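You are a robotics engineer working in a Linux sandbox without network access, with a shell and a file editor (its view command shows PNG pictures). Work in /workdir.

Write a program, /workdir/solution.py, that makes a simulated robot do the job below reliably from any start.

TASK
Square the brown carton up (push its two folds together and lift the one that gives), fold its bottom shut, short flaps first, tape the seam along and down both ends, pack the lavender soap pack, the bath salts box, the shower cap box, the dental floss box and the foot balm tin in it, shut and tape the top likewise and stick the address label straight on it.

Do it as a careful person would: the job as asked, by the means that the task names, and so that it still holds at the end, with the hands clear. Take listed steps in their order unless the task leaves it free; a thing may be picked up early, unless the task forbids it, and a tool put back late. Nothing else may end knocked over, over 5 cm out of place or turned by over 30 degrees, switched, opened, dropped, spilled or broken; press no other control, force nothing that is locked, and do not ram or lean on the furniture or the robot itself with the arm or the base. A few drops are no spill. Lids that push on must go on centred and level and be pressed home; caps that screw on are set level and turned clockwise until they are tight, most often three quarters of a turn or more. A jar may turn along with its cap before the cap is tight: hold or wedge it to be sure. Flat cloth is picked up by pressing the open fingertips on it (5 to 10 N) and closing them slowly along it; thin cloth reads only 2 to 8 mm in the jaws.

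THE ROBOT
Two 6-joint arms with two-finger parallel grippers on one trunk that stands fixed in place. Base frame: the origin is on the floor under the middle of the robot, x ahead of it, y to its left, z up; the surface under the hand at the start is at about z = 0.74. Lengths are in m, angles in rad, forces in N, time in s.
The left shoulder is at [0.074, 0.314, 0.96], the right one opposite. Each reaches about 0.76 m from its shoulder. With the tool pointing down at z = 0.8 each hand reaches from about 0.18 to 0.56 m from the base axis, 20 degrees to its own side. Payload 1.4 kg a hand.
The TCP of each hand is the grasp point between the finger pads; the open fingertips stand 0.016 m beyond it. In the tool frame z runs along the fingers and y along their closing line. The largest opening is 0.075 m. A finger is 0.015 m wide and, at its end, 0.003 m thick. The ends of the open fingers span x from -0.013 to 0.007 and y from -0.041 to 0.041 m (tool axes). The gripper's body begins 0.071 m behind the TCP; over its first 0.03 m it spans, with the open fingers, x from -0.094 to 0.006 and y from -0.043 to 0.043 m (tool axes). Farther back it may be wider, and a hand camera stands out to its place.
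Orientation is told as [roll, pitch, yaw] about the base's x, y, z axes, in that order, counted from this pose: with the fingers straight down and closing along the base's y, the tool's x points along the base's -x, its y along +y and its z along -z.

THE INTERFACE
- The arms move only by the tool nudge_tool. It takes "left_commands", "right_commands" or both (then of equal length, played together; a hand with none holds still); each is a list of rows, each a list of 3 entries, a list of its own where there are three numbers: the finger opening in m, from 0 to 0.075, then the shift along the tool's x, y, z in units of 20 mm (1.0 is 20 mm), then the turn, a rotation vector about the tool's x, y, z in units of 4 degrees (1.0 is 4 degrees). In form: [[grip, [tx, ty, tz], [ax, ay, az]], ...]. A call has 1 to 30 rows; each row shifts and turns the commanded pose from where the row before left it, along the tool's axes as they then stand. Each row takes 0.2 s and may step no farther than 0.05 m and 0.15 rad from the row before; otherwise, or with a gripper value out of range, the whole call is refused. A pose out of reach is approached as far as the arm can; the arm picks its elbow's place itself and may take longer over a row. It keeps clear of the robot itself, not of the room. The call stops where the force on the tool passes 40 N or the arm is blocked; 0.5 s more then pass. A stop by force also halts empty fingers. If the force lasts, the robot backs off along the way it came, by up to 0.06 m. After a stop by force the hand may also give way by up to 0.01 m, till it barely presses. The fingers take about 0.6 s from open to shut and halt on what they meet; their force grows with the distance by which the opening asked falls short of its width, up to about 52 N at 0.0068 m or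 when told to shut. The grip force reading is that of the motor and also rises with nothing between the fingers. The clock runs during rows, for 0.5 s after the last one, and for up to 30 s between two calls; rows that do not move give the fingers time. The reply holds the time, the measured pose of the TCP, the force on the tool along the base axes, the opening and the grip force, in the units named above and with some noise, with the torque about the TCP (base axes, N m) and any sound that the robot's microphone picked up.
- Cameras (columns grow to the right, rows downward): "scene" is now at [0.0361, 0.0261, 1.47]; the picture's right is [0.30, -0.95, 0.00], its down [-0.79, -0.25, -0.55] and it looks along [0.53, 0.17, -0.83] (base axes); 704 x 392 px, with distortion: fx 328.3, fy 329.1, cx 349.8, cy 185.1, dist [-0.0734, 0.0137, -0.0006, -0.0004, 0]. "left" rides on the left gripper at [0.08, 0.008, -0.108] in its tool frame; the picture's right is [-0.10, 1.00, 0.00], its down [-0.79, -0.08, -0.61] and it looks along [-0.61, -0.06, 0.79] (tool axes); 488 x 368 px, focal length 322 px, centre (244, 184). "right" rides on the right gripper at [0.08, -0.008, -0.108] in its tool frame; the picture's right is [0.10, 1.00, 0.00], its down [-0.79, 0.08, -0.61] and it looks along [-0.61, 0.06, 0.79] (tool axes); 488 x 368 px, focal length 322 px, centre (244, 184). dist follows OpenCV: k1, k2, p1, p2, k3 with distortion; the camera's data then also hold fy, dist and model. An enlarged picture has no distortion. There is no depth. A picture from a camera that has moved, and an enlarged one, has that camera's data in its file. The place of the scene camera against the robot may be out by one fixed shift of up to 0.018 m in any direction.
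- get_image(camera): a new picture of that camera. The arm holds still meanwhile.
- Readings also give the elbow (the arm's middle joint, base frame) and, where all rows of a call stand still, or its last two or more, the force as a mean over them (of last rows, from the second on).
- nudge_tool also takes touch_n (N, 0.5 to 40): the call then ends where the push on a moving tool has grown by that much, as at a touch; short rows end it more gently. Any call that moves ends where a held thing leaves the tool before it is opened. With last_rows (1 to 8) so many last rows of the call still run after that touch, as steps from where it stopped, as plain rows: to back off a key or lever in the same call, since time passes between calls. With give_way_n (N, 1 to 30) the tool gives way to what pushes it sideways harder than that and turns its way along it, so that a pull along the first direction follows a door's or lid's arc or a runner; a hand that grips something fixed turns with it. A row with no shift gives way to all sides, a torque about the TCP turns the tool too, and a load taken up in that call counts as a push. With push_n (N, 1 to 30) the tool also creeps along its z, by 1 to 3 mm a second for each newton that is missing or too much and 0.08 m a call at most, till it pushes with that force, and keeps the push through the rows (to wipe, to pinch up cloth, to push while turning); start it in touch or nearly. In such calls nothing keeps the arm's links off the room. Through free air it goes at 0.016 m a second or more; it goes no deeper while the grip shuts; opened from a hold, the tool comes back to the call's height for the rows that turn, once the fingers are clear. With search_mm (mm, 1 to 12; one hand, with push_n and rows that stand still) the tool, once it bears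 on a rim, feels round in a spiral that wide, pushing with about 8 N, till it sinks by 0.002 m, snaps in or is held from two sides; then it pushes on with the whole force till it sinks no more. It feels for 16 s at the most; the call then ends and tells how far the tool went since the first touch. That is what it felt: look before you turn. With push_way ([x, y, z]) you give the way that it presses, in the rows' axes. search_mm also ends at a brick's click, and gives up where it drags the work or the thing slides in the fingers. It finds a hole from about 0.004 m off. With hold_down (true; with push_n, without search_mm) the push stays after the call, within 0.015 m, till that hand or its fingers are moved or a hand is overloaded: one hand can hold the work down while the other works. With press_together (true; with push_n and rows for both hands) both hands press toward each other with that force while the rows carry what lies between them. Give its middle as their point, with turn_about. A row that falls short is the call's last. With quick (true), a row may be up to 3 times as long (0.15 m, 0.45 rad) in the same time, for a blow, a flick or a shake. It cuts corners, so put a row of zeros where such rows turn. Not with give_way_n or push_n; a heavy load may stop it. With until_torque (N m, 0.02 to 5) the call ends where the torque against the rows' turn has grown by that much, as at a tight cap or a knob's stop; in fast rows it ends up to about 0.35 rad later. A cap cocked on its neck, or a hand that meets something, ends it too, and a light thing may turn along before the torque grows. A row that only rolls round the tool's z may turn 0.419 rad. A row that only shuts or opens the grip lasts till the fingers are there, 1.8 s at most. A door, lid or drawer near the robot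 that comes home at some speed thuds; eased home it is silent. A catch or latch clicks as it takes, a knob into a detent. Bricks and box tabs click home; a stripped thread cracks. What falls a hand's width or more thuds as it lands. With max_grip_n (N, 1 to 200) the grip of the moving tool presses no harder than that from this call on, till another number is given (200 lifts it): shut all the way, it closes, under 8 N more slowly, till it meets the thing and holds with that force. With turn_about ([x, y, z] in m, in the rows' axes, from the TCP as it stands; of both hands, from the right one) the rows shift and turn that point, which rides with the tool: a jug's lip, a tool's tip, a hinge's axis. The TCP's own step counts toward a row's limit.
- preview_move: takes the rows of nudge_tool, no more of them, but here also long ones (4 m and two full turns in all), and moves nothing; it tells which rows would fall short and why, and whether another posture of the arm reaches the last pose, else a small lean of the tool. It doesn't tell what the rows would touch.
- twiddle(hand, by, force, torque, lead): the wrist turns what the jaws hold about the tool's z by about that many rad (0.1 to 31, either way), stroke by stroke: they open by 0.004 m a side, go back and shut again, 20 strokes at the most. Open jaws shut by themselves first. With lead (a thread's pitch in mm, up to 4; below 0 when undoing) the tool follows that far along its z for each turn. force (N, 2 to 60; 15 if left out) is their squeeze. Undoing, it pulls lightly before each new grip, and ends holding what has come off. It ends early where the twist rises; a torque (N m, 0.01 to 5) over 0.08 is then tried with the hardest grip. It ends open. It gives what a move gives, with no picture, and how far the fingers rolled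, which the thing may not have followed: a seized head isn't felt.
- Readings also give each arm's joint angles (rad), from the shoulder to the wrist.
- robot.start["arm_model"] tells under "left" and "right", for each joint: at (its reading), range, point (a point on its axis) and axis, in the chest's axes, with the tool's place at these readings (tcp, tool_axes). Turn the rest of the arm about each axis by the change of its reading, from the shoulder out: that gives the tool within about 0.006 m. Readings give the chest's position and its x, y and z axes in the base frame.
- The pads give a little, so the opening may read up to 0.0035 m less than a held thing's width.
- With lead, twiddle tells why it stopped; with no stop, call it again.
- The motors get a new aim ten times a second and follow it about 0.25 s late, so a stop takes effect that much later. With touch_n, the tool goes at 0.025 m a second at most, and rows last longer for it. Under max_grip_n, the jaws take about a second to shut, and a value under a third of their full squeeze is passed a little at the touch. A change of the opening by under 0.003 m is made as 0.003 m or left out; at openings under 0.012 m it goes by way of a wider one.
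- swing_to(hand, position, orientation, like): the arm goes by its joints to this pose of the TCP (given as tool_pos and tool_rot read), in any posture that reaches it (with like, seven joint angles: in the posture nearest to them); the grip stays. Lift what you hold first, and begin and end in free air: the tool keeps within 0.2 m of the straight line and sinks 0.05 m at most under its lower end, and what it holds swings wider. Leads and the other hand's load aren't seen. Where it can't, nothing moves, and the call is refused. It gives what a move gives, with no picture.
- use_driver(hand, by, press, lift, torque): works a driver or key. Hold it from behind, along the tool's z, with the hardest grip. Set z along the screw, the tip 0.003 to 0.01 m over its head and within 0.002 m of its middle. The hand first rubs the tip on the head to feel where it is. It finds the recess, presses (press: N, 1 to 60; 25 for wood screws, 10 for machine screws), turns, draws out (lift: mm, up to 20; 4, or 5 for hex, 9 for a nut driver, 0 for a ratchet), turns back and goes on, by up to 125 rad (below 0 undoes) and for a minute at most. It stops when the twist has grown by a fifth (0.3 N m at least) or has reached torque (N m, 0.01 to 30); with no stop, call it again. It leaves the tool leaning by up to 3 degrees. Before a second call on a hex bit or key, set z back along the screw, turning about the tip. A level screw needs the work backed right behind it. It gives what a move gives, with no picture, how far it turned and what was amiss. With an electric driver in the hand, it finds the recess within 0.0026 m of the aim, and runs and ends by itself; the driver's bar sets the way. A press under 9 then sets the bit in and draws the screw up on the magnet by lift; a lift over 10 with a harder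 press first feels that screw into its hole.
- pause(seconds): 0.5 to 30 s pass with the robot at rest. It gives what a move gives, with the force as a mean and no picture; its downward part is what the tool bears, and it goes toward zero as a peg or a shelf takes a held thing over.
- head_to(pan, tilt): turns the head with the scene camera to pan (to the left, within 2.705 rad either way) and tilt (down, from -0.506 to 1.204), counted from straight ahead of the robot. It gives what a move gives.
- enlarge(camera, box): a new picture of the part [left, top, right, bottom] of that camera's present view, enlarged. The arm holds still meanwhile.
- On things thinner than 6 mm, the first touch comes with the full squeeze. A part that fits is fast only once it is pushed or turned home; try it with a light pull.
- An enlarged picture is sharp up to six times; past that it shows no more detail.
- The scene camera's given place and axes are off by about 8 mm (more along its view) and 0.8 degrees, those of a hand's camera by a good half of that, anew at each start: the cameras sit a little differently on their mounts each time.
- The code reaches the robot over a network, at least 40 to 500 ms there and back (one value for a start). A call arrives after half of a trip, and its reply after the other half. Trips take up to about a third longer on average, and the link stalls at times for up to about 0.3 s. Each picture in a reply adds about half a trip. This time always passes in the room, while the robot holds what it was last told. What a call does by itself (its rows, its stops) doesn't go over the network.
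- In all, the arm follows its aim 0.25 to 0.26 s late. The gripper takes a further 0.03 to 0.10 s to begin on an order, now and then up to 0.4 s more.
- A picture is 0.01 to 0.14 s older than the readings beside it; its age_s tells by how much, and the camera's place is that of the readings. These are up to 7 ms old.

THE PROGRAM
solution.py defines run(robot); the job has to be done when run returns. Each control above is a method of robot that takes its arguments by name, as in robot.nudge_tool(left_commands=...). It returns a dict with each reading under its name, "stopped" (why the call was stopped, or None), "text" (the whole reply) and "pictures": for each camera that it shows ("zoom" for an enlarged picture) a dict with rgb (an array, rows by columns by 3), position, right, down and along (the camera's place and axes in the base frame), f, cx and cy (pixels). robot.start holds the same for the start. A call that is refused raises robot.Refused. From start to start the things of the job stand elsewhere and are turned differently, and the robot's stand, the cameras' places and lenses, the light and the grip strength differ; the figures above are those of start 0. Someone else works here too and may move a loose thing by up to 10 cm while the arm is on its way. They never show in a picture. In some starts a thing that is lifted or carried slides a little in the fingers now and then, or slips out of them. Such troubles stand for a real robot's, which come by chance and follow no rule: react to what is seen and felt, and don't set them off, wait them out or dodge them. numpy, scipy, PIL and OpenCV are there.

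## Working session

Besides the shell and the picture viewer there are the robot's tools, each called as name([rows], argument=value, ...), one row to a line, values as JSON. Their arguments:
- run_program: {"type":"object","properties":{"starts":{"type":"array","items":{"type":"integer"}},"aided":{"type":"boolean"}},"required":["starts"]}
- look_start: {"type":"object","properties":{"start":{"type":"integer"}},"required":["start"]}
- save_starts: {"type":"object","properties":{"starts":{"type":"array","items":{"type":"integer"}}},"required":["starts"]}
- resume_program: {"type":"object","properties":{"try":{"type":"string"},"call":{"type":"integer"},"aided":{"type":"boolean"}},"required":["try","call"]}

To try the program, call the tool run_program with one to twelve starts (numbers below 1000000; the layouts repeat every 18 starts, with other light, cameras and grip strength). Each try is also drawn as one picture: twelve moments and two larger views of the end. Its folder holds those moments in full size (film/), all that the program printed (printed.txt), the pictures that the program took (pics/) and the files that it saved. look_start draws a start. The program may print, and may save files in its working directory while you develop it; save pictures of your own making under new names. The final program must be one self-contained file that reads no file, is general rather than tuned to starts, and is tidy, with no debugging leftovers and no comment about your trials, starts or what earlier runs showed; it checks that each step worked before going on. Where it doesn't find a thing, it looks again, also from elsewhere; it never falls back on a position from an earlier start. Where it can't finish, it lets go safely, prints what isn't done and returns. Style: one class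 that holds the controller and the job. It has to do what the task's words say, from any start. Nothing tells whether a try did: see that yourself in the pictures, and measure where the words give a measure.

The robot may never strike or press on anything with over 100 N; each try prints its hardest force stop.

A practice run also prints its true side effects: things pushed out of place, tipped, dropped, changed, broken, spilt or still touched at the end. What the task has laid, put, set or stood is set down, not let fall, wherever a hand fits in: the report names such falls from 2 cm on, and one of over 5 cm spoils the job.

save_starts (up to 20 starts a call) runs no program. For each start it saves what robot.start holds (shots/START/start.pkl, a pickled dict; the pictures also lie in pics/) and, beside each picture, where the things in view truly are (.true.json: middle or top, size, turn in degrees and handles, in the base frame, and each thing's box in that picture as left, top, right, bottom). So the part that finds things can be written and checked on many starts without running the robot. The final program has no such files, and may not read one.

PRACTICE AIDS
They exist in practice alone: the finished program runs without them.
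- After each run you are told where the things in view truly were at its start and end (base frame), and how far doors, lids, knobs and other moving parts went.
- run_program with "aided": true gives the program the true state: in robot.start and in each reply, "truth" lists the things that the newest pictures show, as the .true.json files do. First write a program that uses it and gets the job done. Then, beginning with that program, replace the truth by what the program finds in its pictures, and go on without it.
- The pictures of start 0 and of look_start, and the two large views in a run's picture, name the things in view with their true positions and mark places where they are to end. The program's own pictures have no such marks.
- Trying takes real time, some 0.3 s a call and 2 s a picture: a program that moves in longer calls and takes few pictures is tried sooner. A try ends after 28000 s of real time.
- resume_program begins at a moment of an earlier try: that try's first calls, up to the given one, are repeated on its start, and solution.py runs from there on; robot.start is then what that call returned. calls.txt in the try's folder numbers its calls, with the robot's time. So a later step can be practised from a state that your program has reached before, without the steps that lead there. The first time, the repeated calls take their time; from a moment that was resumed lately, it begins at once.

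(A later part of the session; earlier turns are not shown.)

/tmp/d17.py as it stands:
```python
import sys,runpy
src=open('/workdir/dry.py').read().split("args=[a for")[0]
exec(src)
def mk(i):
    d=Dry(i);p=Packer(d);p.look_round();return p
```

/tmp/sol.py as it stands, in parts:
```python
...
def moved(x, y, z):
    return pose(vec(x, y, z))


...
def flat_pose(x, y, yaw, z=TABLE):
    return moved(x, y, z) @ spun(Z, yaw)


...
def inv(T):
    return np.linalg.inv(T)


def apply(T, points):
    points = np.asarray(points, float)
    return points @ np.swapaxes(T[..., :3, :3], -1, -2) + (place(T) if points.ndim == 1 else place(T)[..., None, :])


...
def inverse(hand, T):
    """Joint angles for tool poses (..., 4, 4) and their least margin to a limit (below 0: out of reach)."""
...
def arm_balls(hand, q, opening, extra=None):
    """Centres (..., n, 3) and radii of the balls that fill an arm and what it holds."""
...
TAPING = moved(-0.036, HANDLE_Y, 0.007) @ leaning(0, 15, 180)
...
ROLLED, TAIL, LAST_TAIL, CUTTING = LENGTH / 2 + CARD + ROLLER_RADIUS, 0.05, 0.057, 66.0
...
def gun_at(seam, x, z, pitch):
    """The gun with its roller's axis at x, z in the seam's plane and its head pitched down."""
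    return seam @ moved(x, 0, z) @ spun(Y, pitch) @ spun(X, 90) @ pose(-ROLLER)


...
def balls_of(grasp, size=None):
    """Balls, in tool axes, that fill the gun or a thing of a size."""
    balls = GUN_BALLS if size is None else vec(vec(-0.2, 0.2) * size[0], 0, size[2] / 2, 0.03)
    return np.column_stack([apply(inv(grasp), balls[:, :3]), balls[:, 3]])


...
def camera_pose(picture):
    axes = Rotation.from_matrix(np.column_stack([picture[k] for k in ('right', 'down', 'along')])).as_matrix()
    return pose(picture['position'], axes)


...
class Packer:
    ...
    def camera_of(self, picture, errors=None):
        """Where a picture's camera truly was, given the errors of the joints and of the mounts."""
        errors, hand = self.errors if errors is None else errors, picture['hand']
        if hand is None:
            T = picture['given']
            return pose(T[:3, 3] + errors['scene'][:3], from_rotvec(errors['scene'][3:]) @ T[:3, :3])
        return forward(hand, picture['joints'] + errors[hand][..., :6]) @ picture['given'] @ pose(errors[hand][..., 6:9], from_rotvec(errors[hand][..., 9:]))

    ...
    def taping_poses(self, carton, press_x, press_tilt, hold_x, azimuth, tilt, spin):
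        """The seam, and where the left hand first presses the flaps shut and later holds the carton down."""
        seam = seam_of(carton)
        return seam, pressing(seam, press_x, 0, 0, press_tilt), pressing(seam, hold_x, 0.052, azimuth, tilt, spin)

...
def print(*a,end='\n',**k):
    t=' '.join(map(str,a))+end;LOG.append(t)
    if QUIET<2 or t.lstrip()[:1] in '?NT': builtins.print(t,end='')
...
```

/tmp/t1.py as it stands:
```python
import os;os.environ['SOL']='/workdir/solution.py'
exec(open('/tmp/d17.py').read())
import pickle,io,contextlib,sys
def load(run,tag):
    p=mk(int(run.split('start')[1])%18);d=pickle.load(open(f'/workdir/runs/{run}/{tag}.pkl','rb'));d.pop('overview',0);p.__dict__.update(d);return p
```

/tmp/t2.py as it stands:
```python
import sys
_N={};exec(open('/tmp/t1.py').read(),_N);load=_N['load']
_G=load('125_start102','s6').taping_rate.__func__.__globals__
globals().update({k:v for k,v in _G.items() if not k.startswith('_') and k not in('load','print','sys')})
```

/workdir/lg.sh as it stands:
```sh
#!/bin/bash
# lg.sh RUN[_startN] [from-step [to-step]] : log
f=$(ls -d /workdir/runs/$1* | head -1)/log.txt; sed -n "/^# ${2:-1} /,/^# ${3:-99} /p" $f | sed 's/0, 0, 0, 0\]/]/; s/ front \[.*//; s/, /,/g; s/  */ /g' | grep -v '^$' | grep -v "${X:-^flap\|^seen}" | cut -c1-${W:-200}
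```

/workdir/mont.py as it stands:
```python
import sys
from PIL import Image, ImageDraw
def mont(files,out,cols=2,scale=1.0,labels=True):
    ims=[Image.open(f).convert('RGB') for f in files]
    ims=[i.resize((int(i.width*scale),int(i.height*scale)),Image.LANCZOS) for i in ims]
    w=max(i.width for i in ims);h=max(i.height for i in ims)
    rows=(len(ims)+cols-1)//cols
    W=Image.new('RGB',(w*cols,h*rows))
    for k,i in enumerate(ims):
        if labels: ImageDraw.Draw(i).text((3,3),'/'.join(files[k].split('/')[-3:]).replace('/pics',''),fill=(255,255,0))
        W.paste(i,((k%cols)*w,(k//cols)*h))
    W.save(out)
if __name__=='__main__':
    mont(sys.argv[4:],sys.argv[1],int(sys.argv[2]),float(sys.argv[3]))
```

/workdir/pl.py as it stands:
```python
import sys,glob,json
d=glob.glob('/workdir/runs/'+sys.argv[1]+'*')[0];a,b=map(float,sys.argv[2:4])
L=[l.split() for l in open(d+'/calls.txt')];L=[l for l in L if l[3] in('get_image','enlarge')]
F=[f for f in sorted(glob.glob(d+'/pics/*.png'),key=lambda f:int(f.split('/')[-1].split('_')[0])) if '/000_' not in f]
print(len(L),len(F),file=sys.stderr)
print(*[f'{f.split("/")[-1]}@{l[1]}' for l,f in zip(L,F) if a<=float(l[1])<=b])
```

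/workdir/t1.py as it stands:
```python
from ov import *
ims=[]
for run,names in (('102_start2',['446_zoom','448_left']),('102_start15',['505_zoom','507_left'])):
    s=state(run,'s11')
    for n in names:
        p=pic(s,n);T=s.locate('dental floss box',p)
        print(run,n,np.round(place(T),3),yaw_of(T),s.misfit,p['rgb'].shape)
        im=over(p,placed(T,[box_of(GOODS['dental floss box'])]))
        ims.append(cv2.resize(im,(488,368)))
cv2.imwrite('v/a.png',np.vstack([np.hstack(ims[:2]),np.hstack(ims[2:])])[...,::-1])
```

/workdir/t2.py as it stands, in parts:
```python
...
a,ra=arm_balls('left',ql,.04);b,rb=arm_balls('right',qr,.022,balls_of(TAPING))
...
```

```bash
cd /workdir && sed -n 1,215p src/e_move.py
```

```text
    # ---------------------------------------------------------------- moving the carton between both hands

    def is_shut(self):
        return self.flaps[UPPER, ::2].min() > 75

    def hull(self):
        """The block that holds the carton, in the carton's frame."""
        corners = corners_of(carton_panels(self.shear, self.flaps))
        return block(corners.min(0), corners.max(0))

    def standing_room(self, cartons, more=()):
        """The room that the standing carton and its upper flaps have at some poses."""
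        middle, half = block((-0.114, -0.079, -0.126), (0.114, 0.079, 0.05))
        flaps = corners_of(placed(cartons, carton_panels(self.shear, self.flaps)[4:8]))
        return np.minimum(self.berth(cartons @ middle, half, more), self.free_space(flaps) - 0.01)

    def best_place(self, rating, ranges, enough, period):
        """The x, y and yaw at which the carton stands best for a step, as near as can be to where it is."""
        near, now = self.carton, yaw_of(self.carton)

        def anywhere(x, y, yaw, *choice):
            carton = flat_pose(x, y, yaw, near[2, 3])
            away = np.hypot(x - near[0, 3], y - near[1, 3]) + 0.002 * np.abs(yaw - now)
            room = self.standing_room(carton, placed(self.homes['gun'], GUN_BLOCKS))
            return np.minimum(rating(carton, *choice), room) - 0.005 * away[:, 0]

        spot, rate = self.search(anywhere, [(0.28, 0.52), (-0.28, 0.15), (now - period / 2, now + period / 2)] + ranges, enough)
        print('!there', np.round(spot, 3), r1([rate]))
        return spot[:3], rate

    def arrange(self, rating, ranges, enough, period=180):
        """The best numbers for a step, as rating(carton, *numbers) judges. Where need be, the carton is moved first."""
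        for attempt in range(5):
            choice, rate = self.search(lambda *choice: rating(self.carton, *choice), ranges, enough)
            print('!here', np.round(choice, 3), r1([rate]))
            if rate >= enough or self.is_shut() and not self.packed:
                self.demand(rate, 'work on the carton')
                return choice
            spot, better = self.best_place(rating, ranges, enough, period)
            if rate >= max(better - 0.001 - 0.002 * attempt, enough - 0.012):
                return choice
            if self.is_shut():
                self.slide(spot, period, 2 * HINGE[0] + CARD, (0.095, 0.055))
                self.look_over()
            else:
                self.drag(*spot, period)
        raise Trouble('there is no place on the table where the arms can work on the carton')

    def flap_hold(self, wall, along, side, skew):
        return flap_frame(self.shear, wall, self.flaps[UPPER, wall]) @ flap_grip(along, GRIP_DEPTH, side, skew)

    def glance(self, hand):
        """Lines a hand up with the carton by a picture of its own. The correction lasts till the hand travels on."""
        picture, spread = self.hand_picture(hand), np.r_[POSTURE_ERRORS, np.where(self.flaps[UPPER] < 75, 2, 0.01)]

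        def flaps(x):
            return self.flaps + [x[6:], [0] * 4]

        def camera(picture, x):
            return self.camera_of(picture, {hand: self.errors[hand] + np.r_[x[:6], np.zeros(6)]})

        first = np.r_[self.rough_errors([picture], POSTURE_ERRORS), np.zeros(4)]
        x, (share,) = self.fit_outline([picture], lambda x: placed(self.carton, carton_panels(self.shear, flaps(x))),
                                       np.zeros(10), spread, (14, 10, 6, 4, 3), camera, first)
        print('!glance', hand, r1((apply(forward(hand, self.aim[hand] + x[:6]), Z * .04) - apply(self.aimed(hand), Z * .04)) @ self.aimed(hand)[:3, :3]), r1(x[6:], 1), r1([np.linalg.norm(x / spread) / 10, share], 100))
        if share < 0.4:
            self.confirm()
            return
        self.flaps = flaps(x)
        self.read_flaps({**picture, 'pose': camera(picture, x)}, 12)
        self.trim(hand, self.trims[hand] + x[:6])

    def flap_opening(self):
        """How wide the fingers open to take a long flap. Two that are bent in leave little room between them."""
        return 0.04 if self.flaps[UPPER, ::2].sum() < 70 else 0.024

    def flap_room(self, wall, along, side, skew):
        """How far the open hand stays from the carton on its way to a grip on a flap."""
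        balls = hand_balls(self.flap_opening())
        centres = apply(self.flap_hold(wall, along, side, skew) @ off_flap(skew, vec(0, 0.017, 0.034, 0.05)), balls[:, :3])
        return np.min([(block_distance(panel, centres) - balls[:, 3]).min((-1, -2))
                       for panel in carton_panels(self.shear, self.flaps)[:8]], 0)

    def take_flap(self, hand, hold, skew=0):
        """Grips a flap at a hold that is given in the carton's frame."""
        self.travel(hand, self.carton @ hold @ off_flap(skew), self.flap_opening())
        self.glance(hand)
        self.follow(hand, self.carton @ hold @ off_flap(skew, vec(0.047, 0.043, 0.037, 0.029, 0.019, 0.008, 0)))
        self.grip(hand, 0, max_grip_n=200)
        self.check_flap(hand)

    def has_flap(self, hand):
        self.rep('flap',0)
        return 0.001 < self.state[hand + '_grip_width'] < 0.008

    def check_flap(self, hand):
        if not self.has_flap(hand):
            raise Trouble('the flap is not between the fingers')

    def leave_flap(self, hand, skew=0, distance=0.048):
        self.grip(hand, 0.024)
        self.move(hand, self.aimed(hand) @ off_flap(skew, distance), 0.012)

    def dragging_rates(self, cartons, most):
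        """The room that each of the grips for dragging has on a way of the carton, where it is known to have that at most."""
        panels, rates = carton_panels(self.shear, self.flaps)[:8], np.where(most > -0.006, 0.0, -1)
        for (hand, wall), row in zip(DRAGGERS, rates):
            poses, some = cartons @ self.flap_hold(wall, *DRAG_GRIPS.T[..., None]), row == 0
            row[some] = np.minimum(inverse(hand, poses[some])[1].min(-1), 0)
            if (some := row == 0).any():
                others = placed(cartons, panels[4:4 + wall] + panels[5 + wall:])
                row[some] = np.minimum(self.rate(hand, poses[some], (), opening=0.004, other=False, more=others),
                                       self.rate(hand, poses[some, -1:] @ off_flap(DRAG_GRIPS[some, 2:]), (), opening=0.036, other=False))
        return np.minimum(np.minimum(rates, 0.008) - 0.003 * np.abs(DRAG_GRIPS[:, 0]), most)

    def plan_dragging(self, x, y, yaw, period):
        """The first leg and its grip, on the shortest way over some random stops to near a place and turn."""
        height = self.carton[2, 3]
        goals = vec(x, y, yaw + period * np.arange(60)) + np.linspace(0, (0.03, 0.04, 12), 60) * self.random.normal(size=(60, 3))
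        stops = np.vstack([goals, self.random.uniform((0.3, -0.28, 0), (0.54, 0.15, 360), (900, 3))])
        stops = stops[self.standing_room(flat_pose(*stops.T[..., None], height)) > -0.004][:260]
        stops = np.vstack([(*self.carton[:2, 3], yaw_of(self.carton)), stops])
        most = np.array([self.flap_room(wall, *DRAG_GRIPS.T[..., None]) + 0.002 for _, wall in DRAGGERS])
        rates = np.array([self.dragging_rates(flat_pose(*stop, height)[None], most) for stop in stops], np.float32)
        rooms = np.array([np.minimum(one, rates).max((1, 2)) for one in rates])
        legs, grips = wrap(stops - stops[:, None]), {}
        misses = np.hypot(*(stops[:, :2] - (x, y)).T) + 0.002 * np.abs(wrap(stops[:, 2] - yaw, period))

        def way(a, b, count):
            return flat_pose(*(stops[a] + np.linspace(0, legs[a, b], count)).T, height)

        for _ in range(400):
            costs = 1 + np.linalg.norm(legs * (2, 2, 0.002), axis=2) + 300 * np.maximum(0.006 - rooms, 0)
            totals, before = dijkstra(costs, indices=0, return_predecessors=True)
            path = [1 + (totals + 40 * misses)[1:].argmin()]
            while path[0]:
                path.insert(0, before[path[0]])
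            unchecked = [leg for leg in zip(path, path[1:]) if leg not in grips]
            if not unchecked:
                break
            for a, b in unchecked:
                cartons = way(a, b, 8)[1:]
                grips[a, b] = self.dragging_rates(cartons, np.minimum(rates[a], rates[b]))
                rooms[a, b] = min(grips[a, b].max(), self.standing_room(cartons) + 0.008)
        self.demand(rooms[0, path[1]], 'move the carton')
        dragger, grip = divmod(grips[0, path[1]].argmax(), len(DRAG_GRIPS))
        print('!drag', _, r1(rooms[path[:-1], path[1:]]), *DRAGGERS[dragger], np.round(DRAG_GRIPS[grip], 2), *[r1(stops[k] * (1, 1, .001)) for k in path[1:]], r1([misses[path[-1]]]))
        return way(0, path[1], max(14, int(abs(legs[0, path[1], 2]) / 5))), *DRAGGERS[dragger], DRAG_GRIPS[grip]

    def drag(self, *goal):
        """Takes the carton by a long flap and slides it toward a place and turn."""
        cartons, hand, wall, grip = self.plan_dragging(*goal)
        hold = self.flap_hold(wall, *grip)
        self.park(OTHER[hand])
        self.take_flap(hand, hold, grip[2])
        cartons = pose(np.linspace(place(self.carton - cartons[0]), 0, len(cartons))) @ cartons
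        self.follow(hand, raised(cartons, 0.005) @ hold, push=0.5 * self.weight * Z)
        self.carton = cartons[-1]
        self.move(hand, raised(self.carton, -0.001) @ hold)
        self.leave_flap(hand, grip[2])
        self.look_over()

    def berth(self, T, half, more=()):
        """The room that a block has on its way (..., poses, 4, 4), less a margin: to the things and the table's edge."""
        points = rim_of(T, half)
        small = corners_of([part for name in THINGS for part in self.room.get(name, ())] + list(more))
        gap = np.minimum(self.free_space(points), block_distance((T, half), small).min((-1, -2)))
        return np.minimum(gap - 0.012, self.on_table(points).min((-1, -2)) + 0.01)

    def tipped(self, start, way, counts, end_x, end_y, turn):
        """The carton's poses through a quarter turn about its short axis, close over the table."""
        (middle, half), x, y = self.hull(), start[..., 0, 3], start[..., 1, 3]
        keys = [(x, y, 0, 0, 0)] * 2 + [((x + end_x) / 2, (y + end_y) / 2, turn / 2, 45, 0.012), (end_x, end_y, turn, 90, 0)]
        x, y, yaw, roll, lift = glide(keys, counts)
        carton = flat_pose(x, y, yaw) @ pose(R=start[..., :3, :3]) @ spun(Y, way * roll)
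        return raised(carton, TABLE + lift - corners_of([(carton @ middle, half)])[..., 2].min(-1))

    def tipping_rate(self, hand, hold, cartons, skew=0, other=False):
        """The room for a hand that tips the carton. Where given, the other hand's joints count at the start."""
        (middle, half), poses = self.hull(), cartons @ hold
        ends = poses[:, ::4] @ off_flap(skew)
        rooms = [self.rate(hand, poses, (), opening=0.004, other=False, more=placed(cartons, carton_panels(90.0)[:4])),
                 self.rate(hand, ends, (), opening=0.036, other=False),
                 self.berth(cartons[:, 1:] @ middle, half) - 0.005]
        if other is not False:
            rooms.append(self.rate(hand, joined(poses[:, :1], poses[:, :1], ends[:, :1]), (), opening=0.036, other=other))
        return np.min(rooms, 0)

    def upright_rate(self, hand, wall, start, way, mate, along, side, skew, *end):
        """How well a hand takes the carton, which stands on its end, over from its mate's pose and tips it upright."""
        cartons, mates = self.tipped(start, way, (1, 2, 2), *end), mate @ moved(0, 0, vec(0, -0.06, 0))
        room = self.tipping_rate(hand, self.flap_hold(wall, along, side, skew), cartons, skew, inverse(OTHER[hand], mates)[0])
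        room = np.minimum(room, self.flap_room(wall, along, side, skew) + 0.004)
        return np.minimum(room, 0.012) + 0.1 * self.packing_rate(cartons[:, -1:])

    def tip_over(self, hand, hold, way, end):
        """Turns the carton, which a hand holds by a flap, through a quarter turn and sets it down."""
        cartons = self.tipped(self.carton, way, (1, 9, 9), *end)
        self.stands = [cartons[-1], self.carton]
        self.load[hand] = np.r_[self.weight * 0.7 * Z, place(inv(hold))]
        self.follow(hand, raised(cartons, 0.003) @ hold)
        self.load[hand], self.carton = None, cartons[-1]
        self.move(hand, raised(self.carton, -0.001) @ hold, 0.002)
        self.check_flap(hand)

    def press_on(self, hand, hold):
        self.move(hand, hold, 0.008)
        self.follow(hand, [hold] * 3, push=np.outer(vec(0.3, 0.7, 1), -HOLD_DOWN * Z))

    def ease_off(self, hand):
        """Ends a push and draws the fingers off along their own length, so that the card does not come along."""
        hold = self.aimed(hand)
        self.follow(hand, [hold, hold] + list(hold @ moved(0, 0, vec(-0.005, -0.011, -0.018))) + [lifted(hold)])
```

```bash
cd /workdir && cat > /tmp/g1.py <<'E'
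exec(open('/tmp/t2.py').read())
np.set_printoptions(precision=3,suppress=True,linewidth=170)
import sys
def show(run,C,ch):
    s=load(run,'s6')
    s.carton=flat_pose(C[0],C[1],C[2],s.carton[2,3])
    first,second,cx,third,fourth,last,*left=ch
    seam,press,hold=s.taping_poses(s.carton,*left)
    ql=inverse('left',hold)[0];print('ql',ql)
    names=['upper']*4+['fore']*8+['wrist']*4+['palm']*3+['cam']*3+['rail']*8+['f']*26+['gun']*60
    for x,z,p in [(cx,.012,third),(0,.012,third+(fourth-third)*(cx-0)/(cx+.08)),(-.04,.012,third+(fourth-third)*(cx+.04)/(cx+.08)),(-.08,.012,fourth),(-.094,.012,fourth),(-.1135,.012,fourth),(-ROLLED,-.01,fourth),(-ROLLED,-LAST_TAIL,last),(-ROLLED-.015,-LAST_TAIL,CUTTING)]:
        G=gun_at(seam,x,z,p)@TAPING;qr=inverse('right',G)[0]
        c,r=arm_balls('left',ql,.04);d,t=arm_balls('right',qr,.022,balls_of(TAPING))
        D=np.linalg.norm(c[:,None]-d[None],axis=-1)-r[:,None]-t[None]
        i,j=np.unravel_index(D.argmin(),D.shape)
        F=D[4:12];a,b=np.unravel_index(F.argmin(),F.shape)
        print(round(x*1e3),round(z*1e3),round(p),'min',round(D.min()*1e3),names[i],i,names[j],j,'| fore',round(F.min()*1e3),a+4,names[b],b, c[a+4],d[b])
show('131_start115',(.428,-.182,123),[92.512,89.933,0.046,90.,32.123,27.229,-0.071,31.73,-0.082,-58.455,42.415,175.622])
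E
python3 /tmp/g1.py; W=190 X='^seen\|^\[ \|^!ripple' ./lg.sh 131_start117 6 7| grep -v 'leant\|^!survey' | head -30;  grep -c . runs/131_start115/log.txt; grep -n "roll_down" -B3 runs/131_start115/log.txt | head -12 | cut -c1-2500
```

```text
ql [0.513 1.016 0.794 1.269 0.833 1.587]
46 12 90 min 104 f 55 gun 80 | fore 230 11 gun 74 [0.493 0.056 1.099] [ 0.478 -0.228  1.048]
0 12 69 min 61 cam 19 f 42 | fore 156 11 f 42 [0.493 0.056 1.099] [ 0.42  -0.132  1.107]
-40 12 50 min 19 cam 19 gun 72 | fore 94 8 gun 56 [0.389 0.115 1.128] [ 0.325 -0.019  1.167]
-80 12 32 min 19 f 42 gun 80 | fore 27 4 gun 56 [0.323 0.152 1.109] [0.267 0.07  1.107]
-94 12 32 min 12 f 42 gun 80 | fore 23 4 gun 56 [0.323 0.152 1.109] [0.259 0.082 1.107]
-114 12 32 min 13 f 42 gun 80 | fore 20 4 gun 56 [0.323 0.152 1.109] [0.248 0.098 1.107]
-126 -10 32 min 14 upper 3 gun 56 | fore 23 4 gun 56 [0.323 0.152 1.109] [0.242 0.108 1.085]
-126 -57 27 min 32 upper 2 gun 56 | fore 59 4 gun 56 [0.323 0.152 1.109] [0.234 0.12  1.018]
-140 -57 66 min 17 f 40 gun 60 | fore 71 5 gun 56 [0.372 0.124 1.109] [0.308 0.007 1.13 ]
# 6 taping the bottom t=462 cpu=68
!here [ 90.022 91.203 0.039 88.094 27.333 24.092 -0.047 28.887 -0.082 13.982 40.484 134.936] [-51]
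!there [ 0.421 -0.236 141.765 89.861 92.268 0.05 69.33 23.953 38. -0.069 46.128 -0.082 -57.971 51.292 147.227] [6]
!drag 18 [7,8] right 0 [-0.08 -1. 63. ] [385,-103,84] [421,-236,142] [0]
!glance right [-2,-2,-2] [-2,0,2,0] [18,49]
flap l[425,38,136]F[0,0,2]w23.8 r[-83,-44,87]F[0,0,0]w2.7 BBF=45 C[519,75,867]y113t90 FBF=44.5 RBF=93.4 
!here [91.508 83.958 0.019 81.363 33.111 33.526 -0.064 20. 0.04 30. 21.121 40. ] [-89]
!there [ 0.424 -0.216 121.608 94.188 91.964 0.042 64.91 34.5 30.481 -0.076 46.909 -0.081 -52.114 53.779 143.967] [7]
!drag 1 [8] left 2 [-0.08 -1. 63. ] [424,-216,122] [0]
!glance left [1,-3,2] [-1,0,1,0] [11,78]
flap l[84,45,83]F[0,0,0]w2.7 r[-330,104,133]F[0,0,0]w23.6 BBF=44.2 C[473,-106,866]y86t90 FBF=45.9 RBF=93.4 
!here [ 91.881 87.541 0.042 79.401 36.237 30.312 -0.065 41.033 -0.081 -50.57 54.674 138.029] [8]
!canturn [6]
MOVED brown carton [0,8,-1,-3,3] travel:979 take:2145 tape:2402
found gun r [353,-509,-130] [-24,-9,-1] 34
!glance left [-4,-9,2] [-3,0,1,0] [24,102]
shut l[70,11,46]F[3,0,19]w34.4 r[-205,181,-42]F[-1,0,-1]w21.9 C[499,-161,866]y120t90 RBF=93.3 
!open [(15755,5),(9164,0)]
? step 6 the tape gun has shifted in the fingers tape:2405 line_up:2316
MOVED brown carton [12,-9,0,0,0] grip:808 release:2169 let_go:2748
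found gun s [349,-507,-128] [-19,-6,0] 16
!here [ 91.774 95.696 0.012 77.078 37.622 24.291 -0.074 38.608 -0.075 -46.222 55. 136.338] [6]
!canturn [6]
found gun r [345,-509,-129] [-23,-8,-1] 31
!glance left [0,-2,0] [-2,0,-1,0] [14,102]
shut l[89,0,46]F[3,0,18]w35.2 r[-190,191,-42]F[-1,0,-1]w21.9 C[508,-171,866]y120t90 RBF=93.3 
MOVED brown carton [3,4,1,0,0] roll:2279 roll_down:2353 run_tape:2451
? step 6 the tape gun does not get round the corner tape:2408 run_tape:2451 roll_down:2354
!cmdgap [19,180,8] grip 808
MOVED brown carton [-6,-2,-1,0,0] grip:808 release:2169 let_go:2748
260
151-[ -75 -14 9 t -18 13 0 T -78 -10 12 a -7 -1 g 2 0 ]?said the left forearm leant on something, up to 13 N roll:2279 run_tape:2450 tape:2408
152-MOVED brown carton [4, 4, 0, 1, 0] roll:2279 run_tape:2450 tape:2408
153-[ -76 -17 10 t -25 18 0 T -78 -10 13 a -7 -2 g 4 0 ]?said the left forearm leant on something, up to 15 N roll:2279 run_tape:2450 tape:2408
154:[ -78 -23 11 t -32 18 0 T -77 -13 13 a -8 -2 g 5 0 ]?said right hand out of reach, approached as far as the arm can: row 3 (row 3: the arm would meet the other arm; sho roll:2279 roll_down:2353 run_tape:2451
155:?said the left forearm leant on something, up to 15 N roll:2279 roll_down:2353 run_tape:2451
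156:[ -80 -26 11 t -39 18 0 T -77 -14 13 a -8 -3 g 6 0 ]?said the left forearm leant on something, up to 10 N roll:2279 roll_down:2353 run_tape:2451
157:[ -80 -25 11 t -40 18 0 T -79 -13 13 a -8 -3 g 6 0 ]?said the left forearm leant on something, up to 11 N roll:2279 roll_down:2353 run_tape:2451
158:[ -80 -25 11 t -40 18 0 T -79 -16 13 a -9 -3 g 5 0 ]?said the left forearm leant on something, up to 13 N roll:2279 roll_down:2353 run_tape:2451
159:[ -80 -25 11 t -40 18 0 T -79 -16 13 a -9 -3 g 5 0 ]?said the left forearm leant on something, up to 13 N roll:2279 roll_down:2353 run_tape:2451
160-[ -80 -26 11 t -40 18 0 T -79 -15 13 a -9 -3 g 6 0 ]!cmdgap [12, 268, 15] roll 2279
161:?said the left forearm leant on something, up to 13 N roll:2279 roll_down:2353 run_tape:2451
162-[ -80 -26 11 t -40 18 0 T -79 -15 13 a -9 -3 g 6 0 ]!cmdgap [10, 268, 13] roll 2279
```

```bash
cd /workdir && python3 pl.py 131_start115 500 720; sed -n 135,152p runs/131_start115/log.txt | cut -c1-1500
```

```text
233_left.png@502.0 236_zoom.png@508.0 237_left.png@508.5 241_zoom.png@517.6 243_left.png@519.2 329_zoom.png@632.0 341_zoom.png@691.8 342_zoom.png@692.6 343_zoom.png@693.0 344_zoom.png@693.3 345_zoom.png@693.7 346_zoom.png@694.1 348_right.png@699.6 352_right.png@707.8
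!survey [427, -184, 866] [123, 87] [46, 88, 44, 92, 0, 0, 0, 0] [100] front [493, -146, 866]
!ripple 47(155) 88(4) 45(25) 92(4)
seen l[604,-178,136]F[0,0,2]w23.8 r[-102,276,133]F[0,0,-1]w23.4 BBF=45.4 C[500,-147,866]y122t90 
!here [ 92.512  89.933   0.046  90.     32.123  27.229  -0.071  31.73   -0.082 -58.455  42.415 175.622] [5]
!canturn [6]
found gun r [344, -415, 25] [-3, 1, -1] 24
!glance left [1, -3, 0] [-2, 0, 0, 0] [15, 100]
!ripple 46(69) 78(15) 45(73) 91(104)
!survey [428, -182, 866] [123, 87] [90, 88, 90, 91, 0, 0, 0, 0] [102] front [495, -144, 866]
shut l[81,4,50]F[2,0,17]w34.7 r[-163,233,-41]F[0,-1,-2]w22.0 C[499,-146,866]y123t90 
!open [(16967, 5), (3940, 0)]
[ 147 -3 -5 t 1 1 3 T 137 -6 2 a -1 1 g 0 0 ]!offset [0, -3, -3] [20, 94]
[ 149 2 -8 t 3 2 6 T 138 1 -2 a -1 1 g 0 -1 ][ 148 1 -20 t 3 3 5 T 138 0 -14 a -1 1 g 0 0 ][ 146 0 -30 t 3 3 4 T 136 0 -24 a -1 1 g 0 0 ][ 146 1 -39 t 4 4 4 T 138 -1 -33 a -1 1 g 0 0 ][ 146 -1 -50 t 4 4 4 T 135 -1 -44 a -1 1 g 0 0 ][ 137 0 -52 t 3 4 4 T 127 -1 -47 a 0 1 g 0 0 ][ 131 1 -51 t 3 4 5 T 120 0 -45 a -1 1 g 0 -1 ][ 129 1 -50 t 2 4 6 T 122 0 -45 a -1 0 g 0 0 ][ 128 0 -50 t 2 3 6 T 121 0 -44 a -1 0 g 0 0  rip][ 127 0 -50 t 1 3 6 T 121 0 -45 a -1 0 g 0 0 ][ 126 1 -50 t 1 3 6 T 121 0 -45 a -1 0 g 0 0 ][ 125 -1 -43 t 1 3 6 T 121 -2 -37 a -1 1 g 1 0  rip][ 125 -2 -31 t 0 3 8 T 120 -3 -26 a -2 1 g 0 0 ][ 125 -2 -20 t 0 4 9 T 120 -3 -14 a -2 1 g 0 0  rip][ 126 -1 -15 t 0 5 10 T 121 -1 -10 a -2 1 g 1 0 ][ 127 -1 -13 t 0 5 10 T 120 -2 -8 a -2 1 g 0 0 ][ 128 0 -13 t 0 5 9 T 120 -2 -7 a -2 1 g 0 0 ][ 128 0 -10 t 0 6 9 T 120 -2 -5 a -2 1 g 0 0 ][ 127 0 -5 t 0 6 10 T 120 -2 0 a -2 1 g 0 0 ][ 124 2 0 t 0 6 9 T 116 1 5 a -1 1 g 0 0 ][ 121 4 4 t 0 5 7 T 115 2 9 a 0 0 g 0 0 ][ 127 3 0 t 0 3 4 T 117 1 6 a 0 0 g 0 0 ][ 123 0 3 t -2 2 4 T 116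 0 8 a -1 0 g 1 0 ][ 113 0 8 t -1 2 6 T 104 -2 13 a 0 1 g 0 0 ][ 106 -2 8 t 0 2 6 T 97 -3 13 a 0 1 g 0 0 ][ 107 -2 8 t 2 3 6 T 97 -3 13 a 0 1 g 0 0 ][ 109 -1 7 t 3 3 5 T 101 -3 13 a -1 1 g 0 0 ][ 109 -1 6 t 2 4 3 T 101 -3 13 a -1 1 g 0 0 ][ 108 -1 6 t 2 4 3 T 98 -1 13 a -1 1 g 0 0  rip][ 109 -1 6 t 2 4 2 T 98 -1 13 a -1 1 g 1 0 ][ 109 0 5 t 2 5 1 T 98 0 13 a -1 1 g 1 0 ][ 109 -1 5 t 2 5 1 T 98 0 13 a -1 1 g 1 0 ][ 105 1 5 t 2 5 1 T 96 1 12 a -1 0 g 
[ 30 0 6 t -8 4 0 T 21 0 12 a -1 1 g 0 0  rip][ 21 0 6 t -5 4 0 T 12 1 13 a -1 0 g 1 0  rip][ 12 -2 7 t -4 4 0 T 6 0 12 a -1 0 g 1 0 ][ 1 -2 7 t -5 5 0 T -6 -3 13 a -1 1 g 0 0  rip][ -10 -2 7 t -5 5 0 T -16 0 12 a -1 0 g 1 0 ][ -21 0 7 t -6 6 0 T -27 1 13 a -1 1 g 1 0  rip][ -34 0 7 t -7 6 0 T -40 1 12 a -1 1 g 0 0  rip][ -46 1 7 t -7 6 0 T -51 2 13 a -1 1 g 0 1 ][ -56 0 8 t -7 6 0 T -62 2 12 a -1 1 g 0 0  rip][ -69 0 8 t -8 6 0 T -73 2 13 a -1 1 g 0 1  rip]?said the left forearm leant on something, up to 9 N roll:2279 run_tape:2449 tape:2408
[ -73 -7 8 t -8 6 0 T -78 -8 12 a -6 -1 g 0 0 ]?said the left forearm leant on something, up to 11 N roll:2279 run_tape:2450 tape:2408
[ -73 -11 9 t -12 9 0 T -77 -6 12 a -5 -1 g 1 0 ]?said the left forearm leant on something, up to 9 N roll:2279 run_tape:2450 tape:2408
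[ -75 -14 9 t -18 13 0 T -78 -10 12 a -7 -1 g 2 0 ]?said the left forearm leant on something, up to 13 N roll:2279 run_tape:2450 tape:2408
MOVED brown carton [4, 4, 0, 1, 0] roll:2279 run_tape:2450 tape:2408148 148
```

```bash
cd /workdir && ls runs/131_start115/pics | sed -n '/^24[0-9]/,/^35/p' | grep png | tr '\n' ' '; python3 mont.py v/a.png 2 1.2 runs/131_start115/film/07_543s.png runs/131_start115/pics/329_zoom.png runs/131_start115/film/08_746s.png runs/131_start117/film/08*.png
```

```text
241_zoom.png 243_left.png 329_zoom.png 341_zoom.png 342_zoom.png 343_zoom.png 344_zoom.png 345_zoom.png 346_zoom.png 348_right.png 
```

View /workdir/v/a.png

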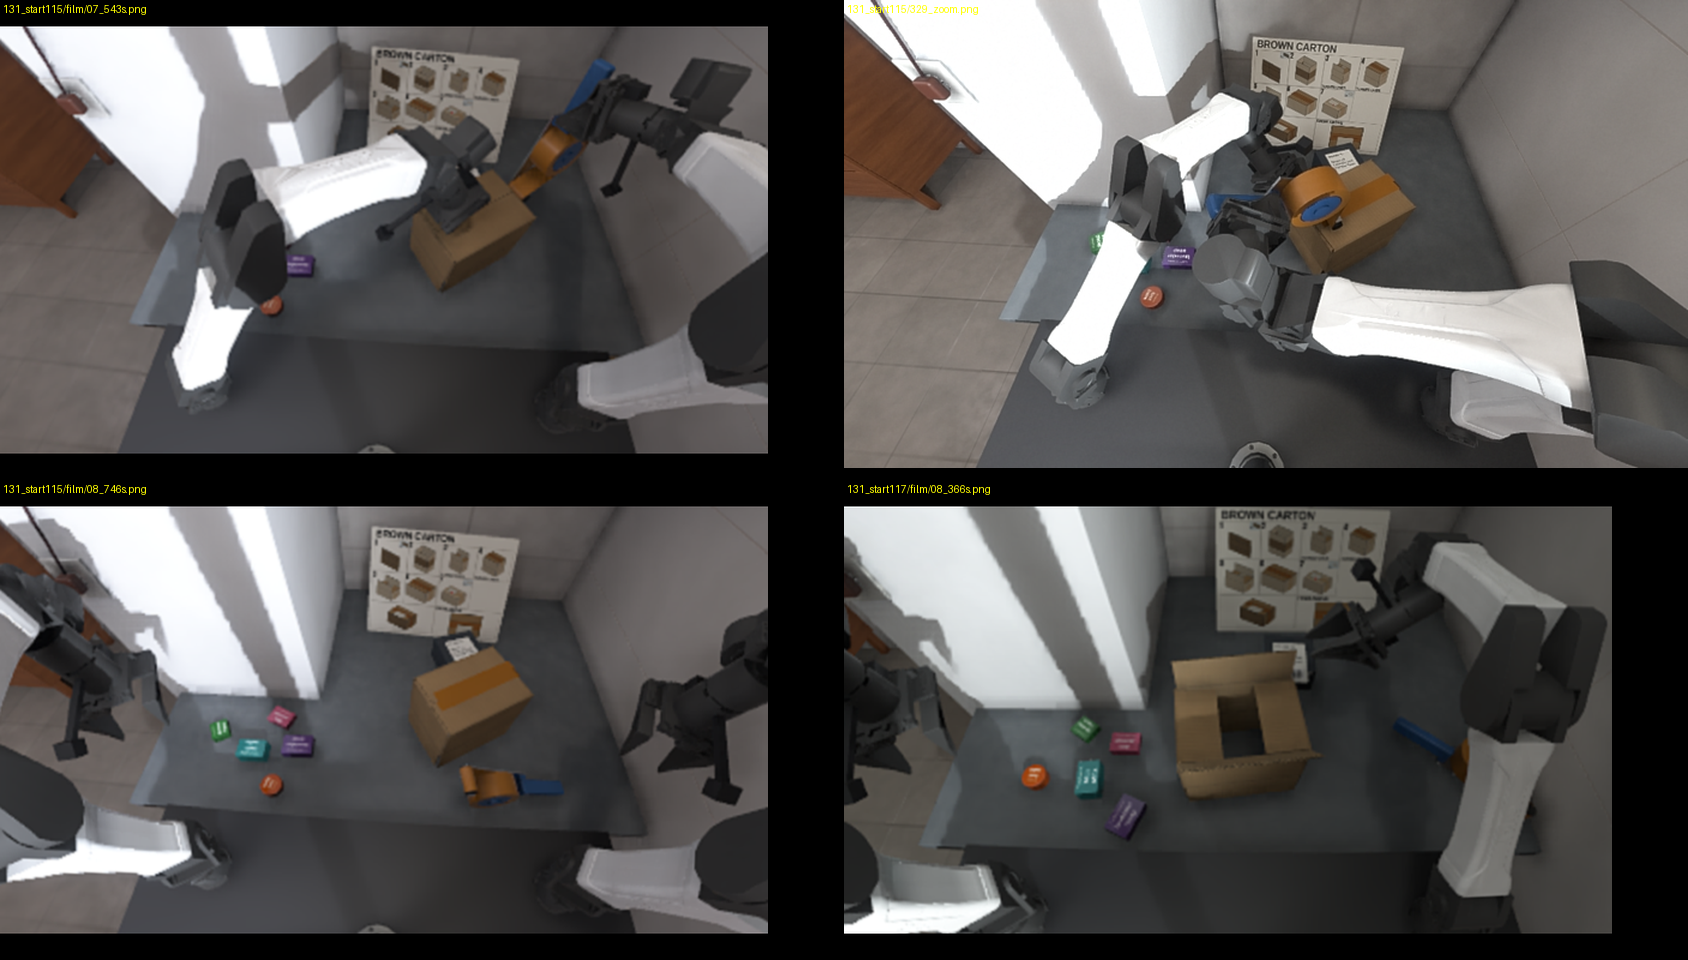

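```bash
cd /workdir && cat runs/131_start115/pics/329_zoom.json | head -c 700; echo; sed -n 520,600p src/a_head.py | grep -n "def project\|def camera_pose" -A14 | head -60; grep -n "def camera_of" -A14 src/*.py
```

```text
{"position": [0.0387, 0.0046, 1.4687], "right": [0.054, -0.9985, 0.0], "down": [-0.8406, -0.0455, -0.5398], "along": [0.539, 0.0292, -0.8418], "f": 249.3, "cx": 348.9, "cy": 183.6, "age_s": 0.118}
80:def camera_pose(picture):
81-    axes = Rotation.from_matrix(np.column_stack([picture[k] for k in ('right', 'down', 'along')])).as_matrix()
src/c_vision.py:3:    def camera_of(self, picture, errors=None):
src/c_vision.py-4-        """Where a picture's camera truly was, given the errors of the joints and of the mounts."""
src/c_vision.py-5-        errors, hand = self.errors if errors is None else errors, picture['hand']
src/c_vision.py-6-        if hand is None:
src/c_vision.py-7-            T = picture['given']
src/c_vision.py-8-            return pose(T[:3, 3] + errors['scene'][:3], from_rotvec(errors['scene'][3:]) @ T[:3, :3])
src/c_vision.py-9-        return forward(hand, picture['joints'] + errors[hand][..., :6]) @ picture['given'] @ pose(errors[hand][..., 6:9], from_rotvec(errors[hand][..., 9:]))
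src/c_vision.py-10-
src/c_vision.py-11-    def prepare(self, raw, hand):
src/c_vision.py-12-        picture = {key: raw[key] for key in ('f', 'cx', 'cy')}
src/c_vision.py-13-        rgb = balanced(raw['rgb'])
src/c_vision.py-14-        picture.update(rgb=rgb, hand=hand, given=camera_pose(raw), card=card_map(rgb), warm=rgb[..., 0] - rgb[..., 2])
src/c_vision.py-15-        if hand:
src/c_vision.py-16-            picture['joints'] = self.joints(hand) - self.errors[hand][:6]
src/c_vision.py-17-            picture['given'] = inv(self.read_pose(hand)) @ picture['given']
```

```bash
cd /workdir && cat > /tmp/g2.py <<'E'
exec(open('/tmp/t2.py').read())
import json,cv2
np.set_printoptions(precision=3,suppress=True,linewidth=170)
def show(run,pic,C,ch,x,y,p):
    s=load(run,'s6')
    s.carton=flat_pose(C[0],C[1],C[2],s.carton[2,3])
    first,second,cx,third,fourth,last,*left=ch
    seam,press,hold=s.taping_poses(s.carton,*left)
    ql=inverse('left',hold)[0]
    G=gun_at(seam@moved(0,y,0),x,.011,p)@TAPING;qr=inverse('right',G)[0]
    c,r=arm_balls('left',ql,.04);d,t=arm_balls('right',qr,.022,balls_of(TAPING))
    j=json.load(open(f'runs/{run}/pics/{pic}.json'));im=cv2.imread(f'runs/{run}/pics/{pic}.png');k=3
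    im=cv2.resize(im,None,fx=k,fy=k,interpolation=cv2.INTER_CUBIC);im=np.clip(255*(im/255.)**.6,0,255).astype(np.uint8)
    T=s.camera_of(dict(hand=None,given=camera_pose(j)))
    for cs,rs,col in((c,r,(0,255,0)),(d,t,(0,0,255))):
        L=apply(inv(T),cs)
        for n,(q,rr) in enumerate(zip(L,rs)):
            u=(q[:2]/q[2]*j['f']+(j['cx'],j['cy']))*k
            if n<30 or 56<=n<60:cv2.circle(im,(int(u[0]),int(u[1])),int(rr/q[2]*j['f']*k),col,1)
    cv2.imwrite('v/a.png',im[150:950,450:1500])
show('131_start115','329_zoom',(.428,-.182,123),[92.512,89.933,0.046,90.,32.123,27.229,-0.071,31.73,-0.082,-58.455,42.415,175.622],-.08,-.015,32)
E
python3 /tmp/g2.py
```

```text
Traceback (most recent call last):
  File "/tmp/g2.py", line 21, in <module>
    show('131_start115','329_zoom',(.428,-.182,123),[92.512,89.933,0.046,90.,32.123,27.229,-0.071,31.73,-0.082,-58.455,42.415,175.622],-.08,-.015,32)
    ~~~~^^^^^^^^^^^^^^^^^^^^^^^^^^^^^^^^^^^^^^^^^^^^^^^^^^^^^^^^^^^^^^^^^^^^^^^^^^^^^^^^^^^^^^^^^^^^^^^^^^^^^^^^^^^^^^^^^^^^^^^^^^^^^^^^^^^^^^^^^^^^^
  File "/tmp/g2.py", line 12, in show
    j=json.load(open(f'runs/{run}/pics/{pic}.json'));im=cv2.imread(f'runs/{run}/pics/{pic}.png');k=3
json.decoder.JSONDecodeError: Expecting value: line 1 column 1 (char 0)
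```

View /workdir/v/a.png

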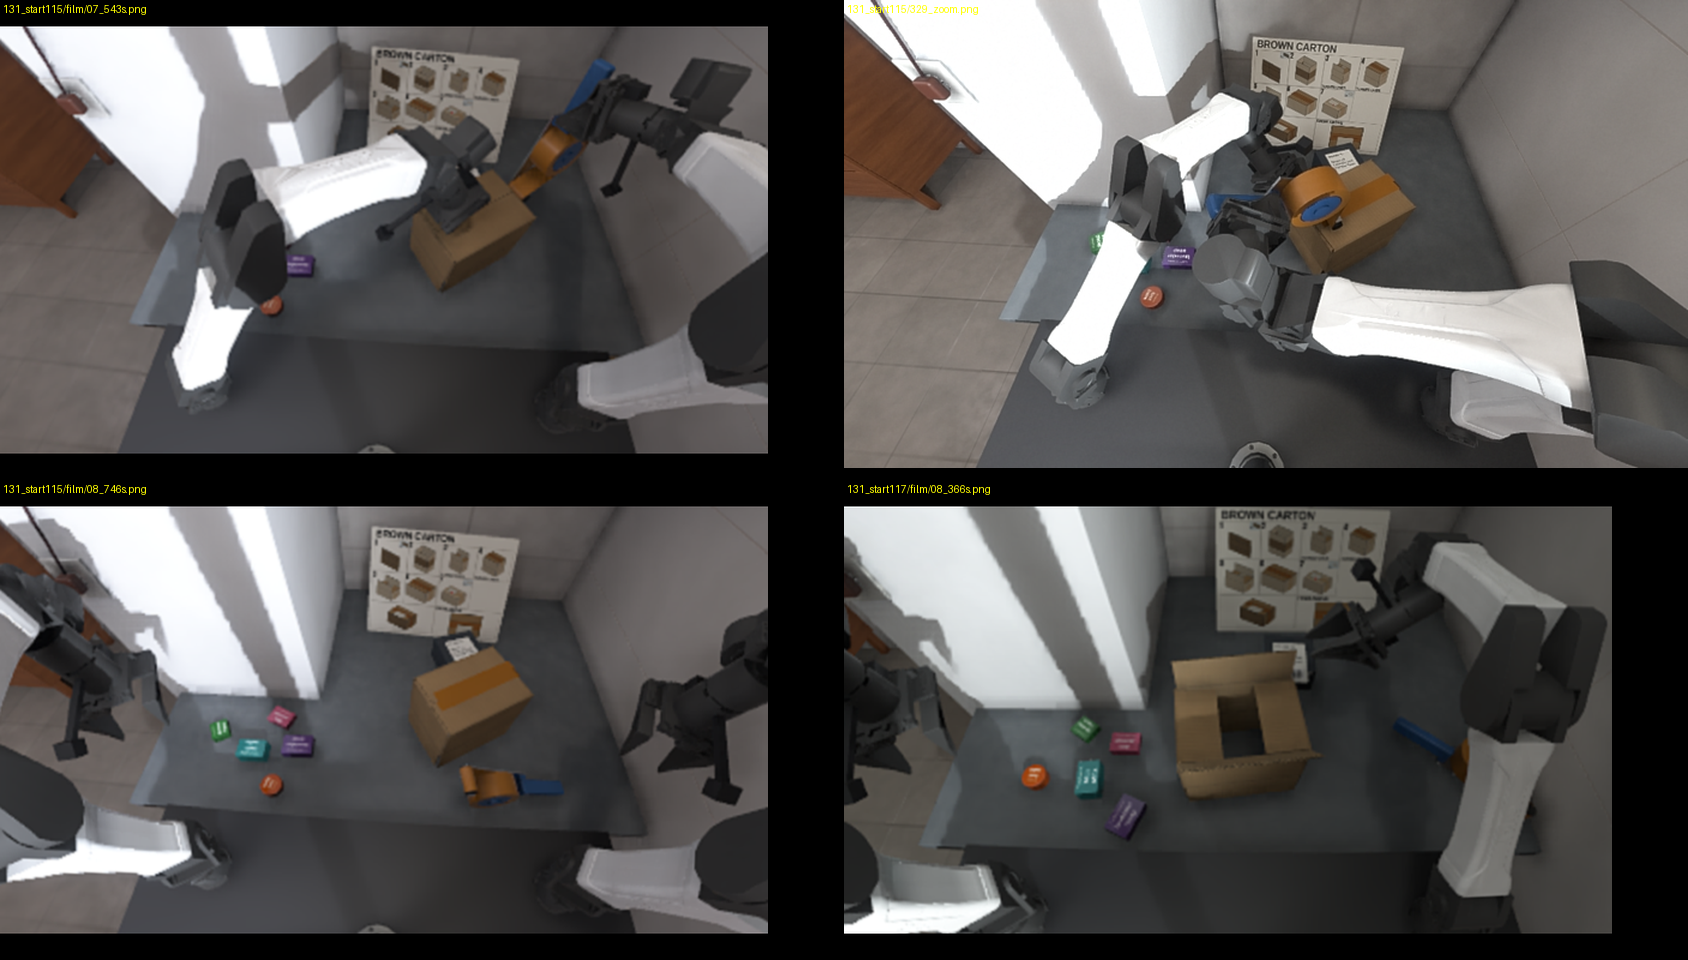

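```bash
cd /workdir && cat /tmp/t1.py; sed -i "s#json.load(open(f'runs/{run}/pics/{pic}.json'))#json.loads(__import__('pathlib').Path(f'/workdir/runs/{run}/pics/{pic}.json').read_text())#" /tmp/g2.py && python3 /tmp/g2.py
```

```text
import os;os.environ['SOL']='/workdir/solution.py'
exec(open('/tmp/d17.py').read())
import pickle,io,contextlib,sys
def load(run,tag):
    p=mk(int(run.split('start')[1])%18);d=pickle.load(open(f'/workdir/runs/{run}/{tag}.pkl','rb'));d.pop('overview',0);p.__dict__.update(d);return p[ WARN:0@0.401] global loadsave.cpp:275 findDecoder imread_('runs/131_start115/pics/329_zoom.png'): can't open/read file: check file path/integrity
Traceback (most recent call last):
  File "/tmp/g2.py", line 21, in <module>
    show('131_start115','329_zoom',(.428,-.182,123),[92.512,89.933,0.046,90.,32.123,27.229,-0.071,31.73,-0.082,-58.455,42.415,175.622],-.08,-.015,32)
    ~~~~^^^^^^^^^^^^^^^^^^^^^^^^^^^^^^^^^^^^^^^^^^^^^^^^^^^^^^^^^^^^^^^^^^^^^^^^^^^^^^^^^^^^^^^^^^^^^^^^^^^^^^^^^^^^^^^^^^^^^^^^^^^^^^^^^^^^^^^^^^^^^
  File "/tmp/g2.py", line 13, in show
    im=cv2.resize(im,None,fx=k,fy=k,interpolation=cv2.INTER_CUBIC);im=np.clip(255*(im/255.)**.6,0,255).astype(np.uint8)
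cv2.error: OpenCV(4.12.0) /io/opencv/modules/imgproc/src/resize.cpp:4208: error: (-215:Assertion failed) !ssize.empty() in function 'resize'
```

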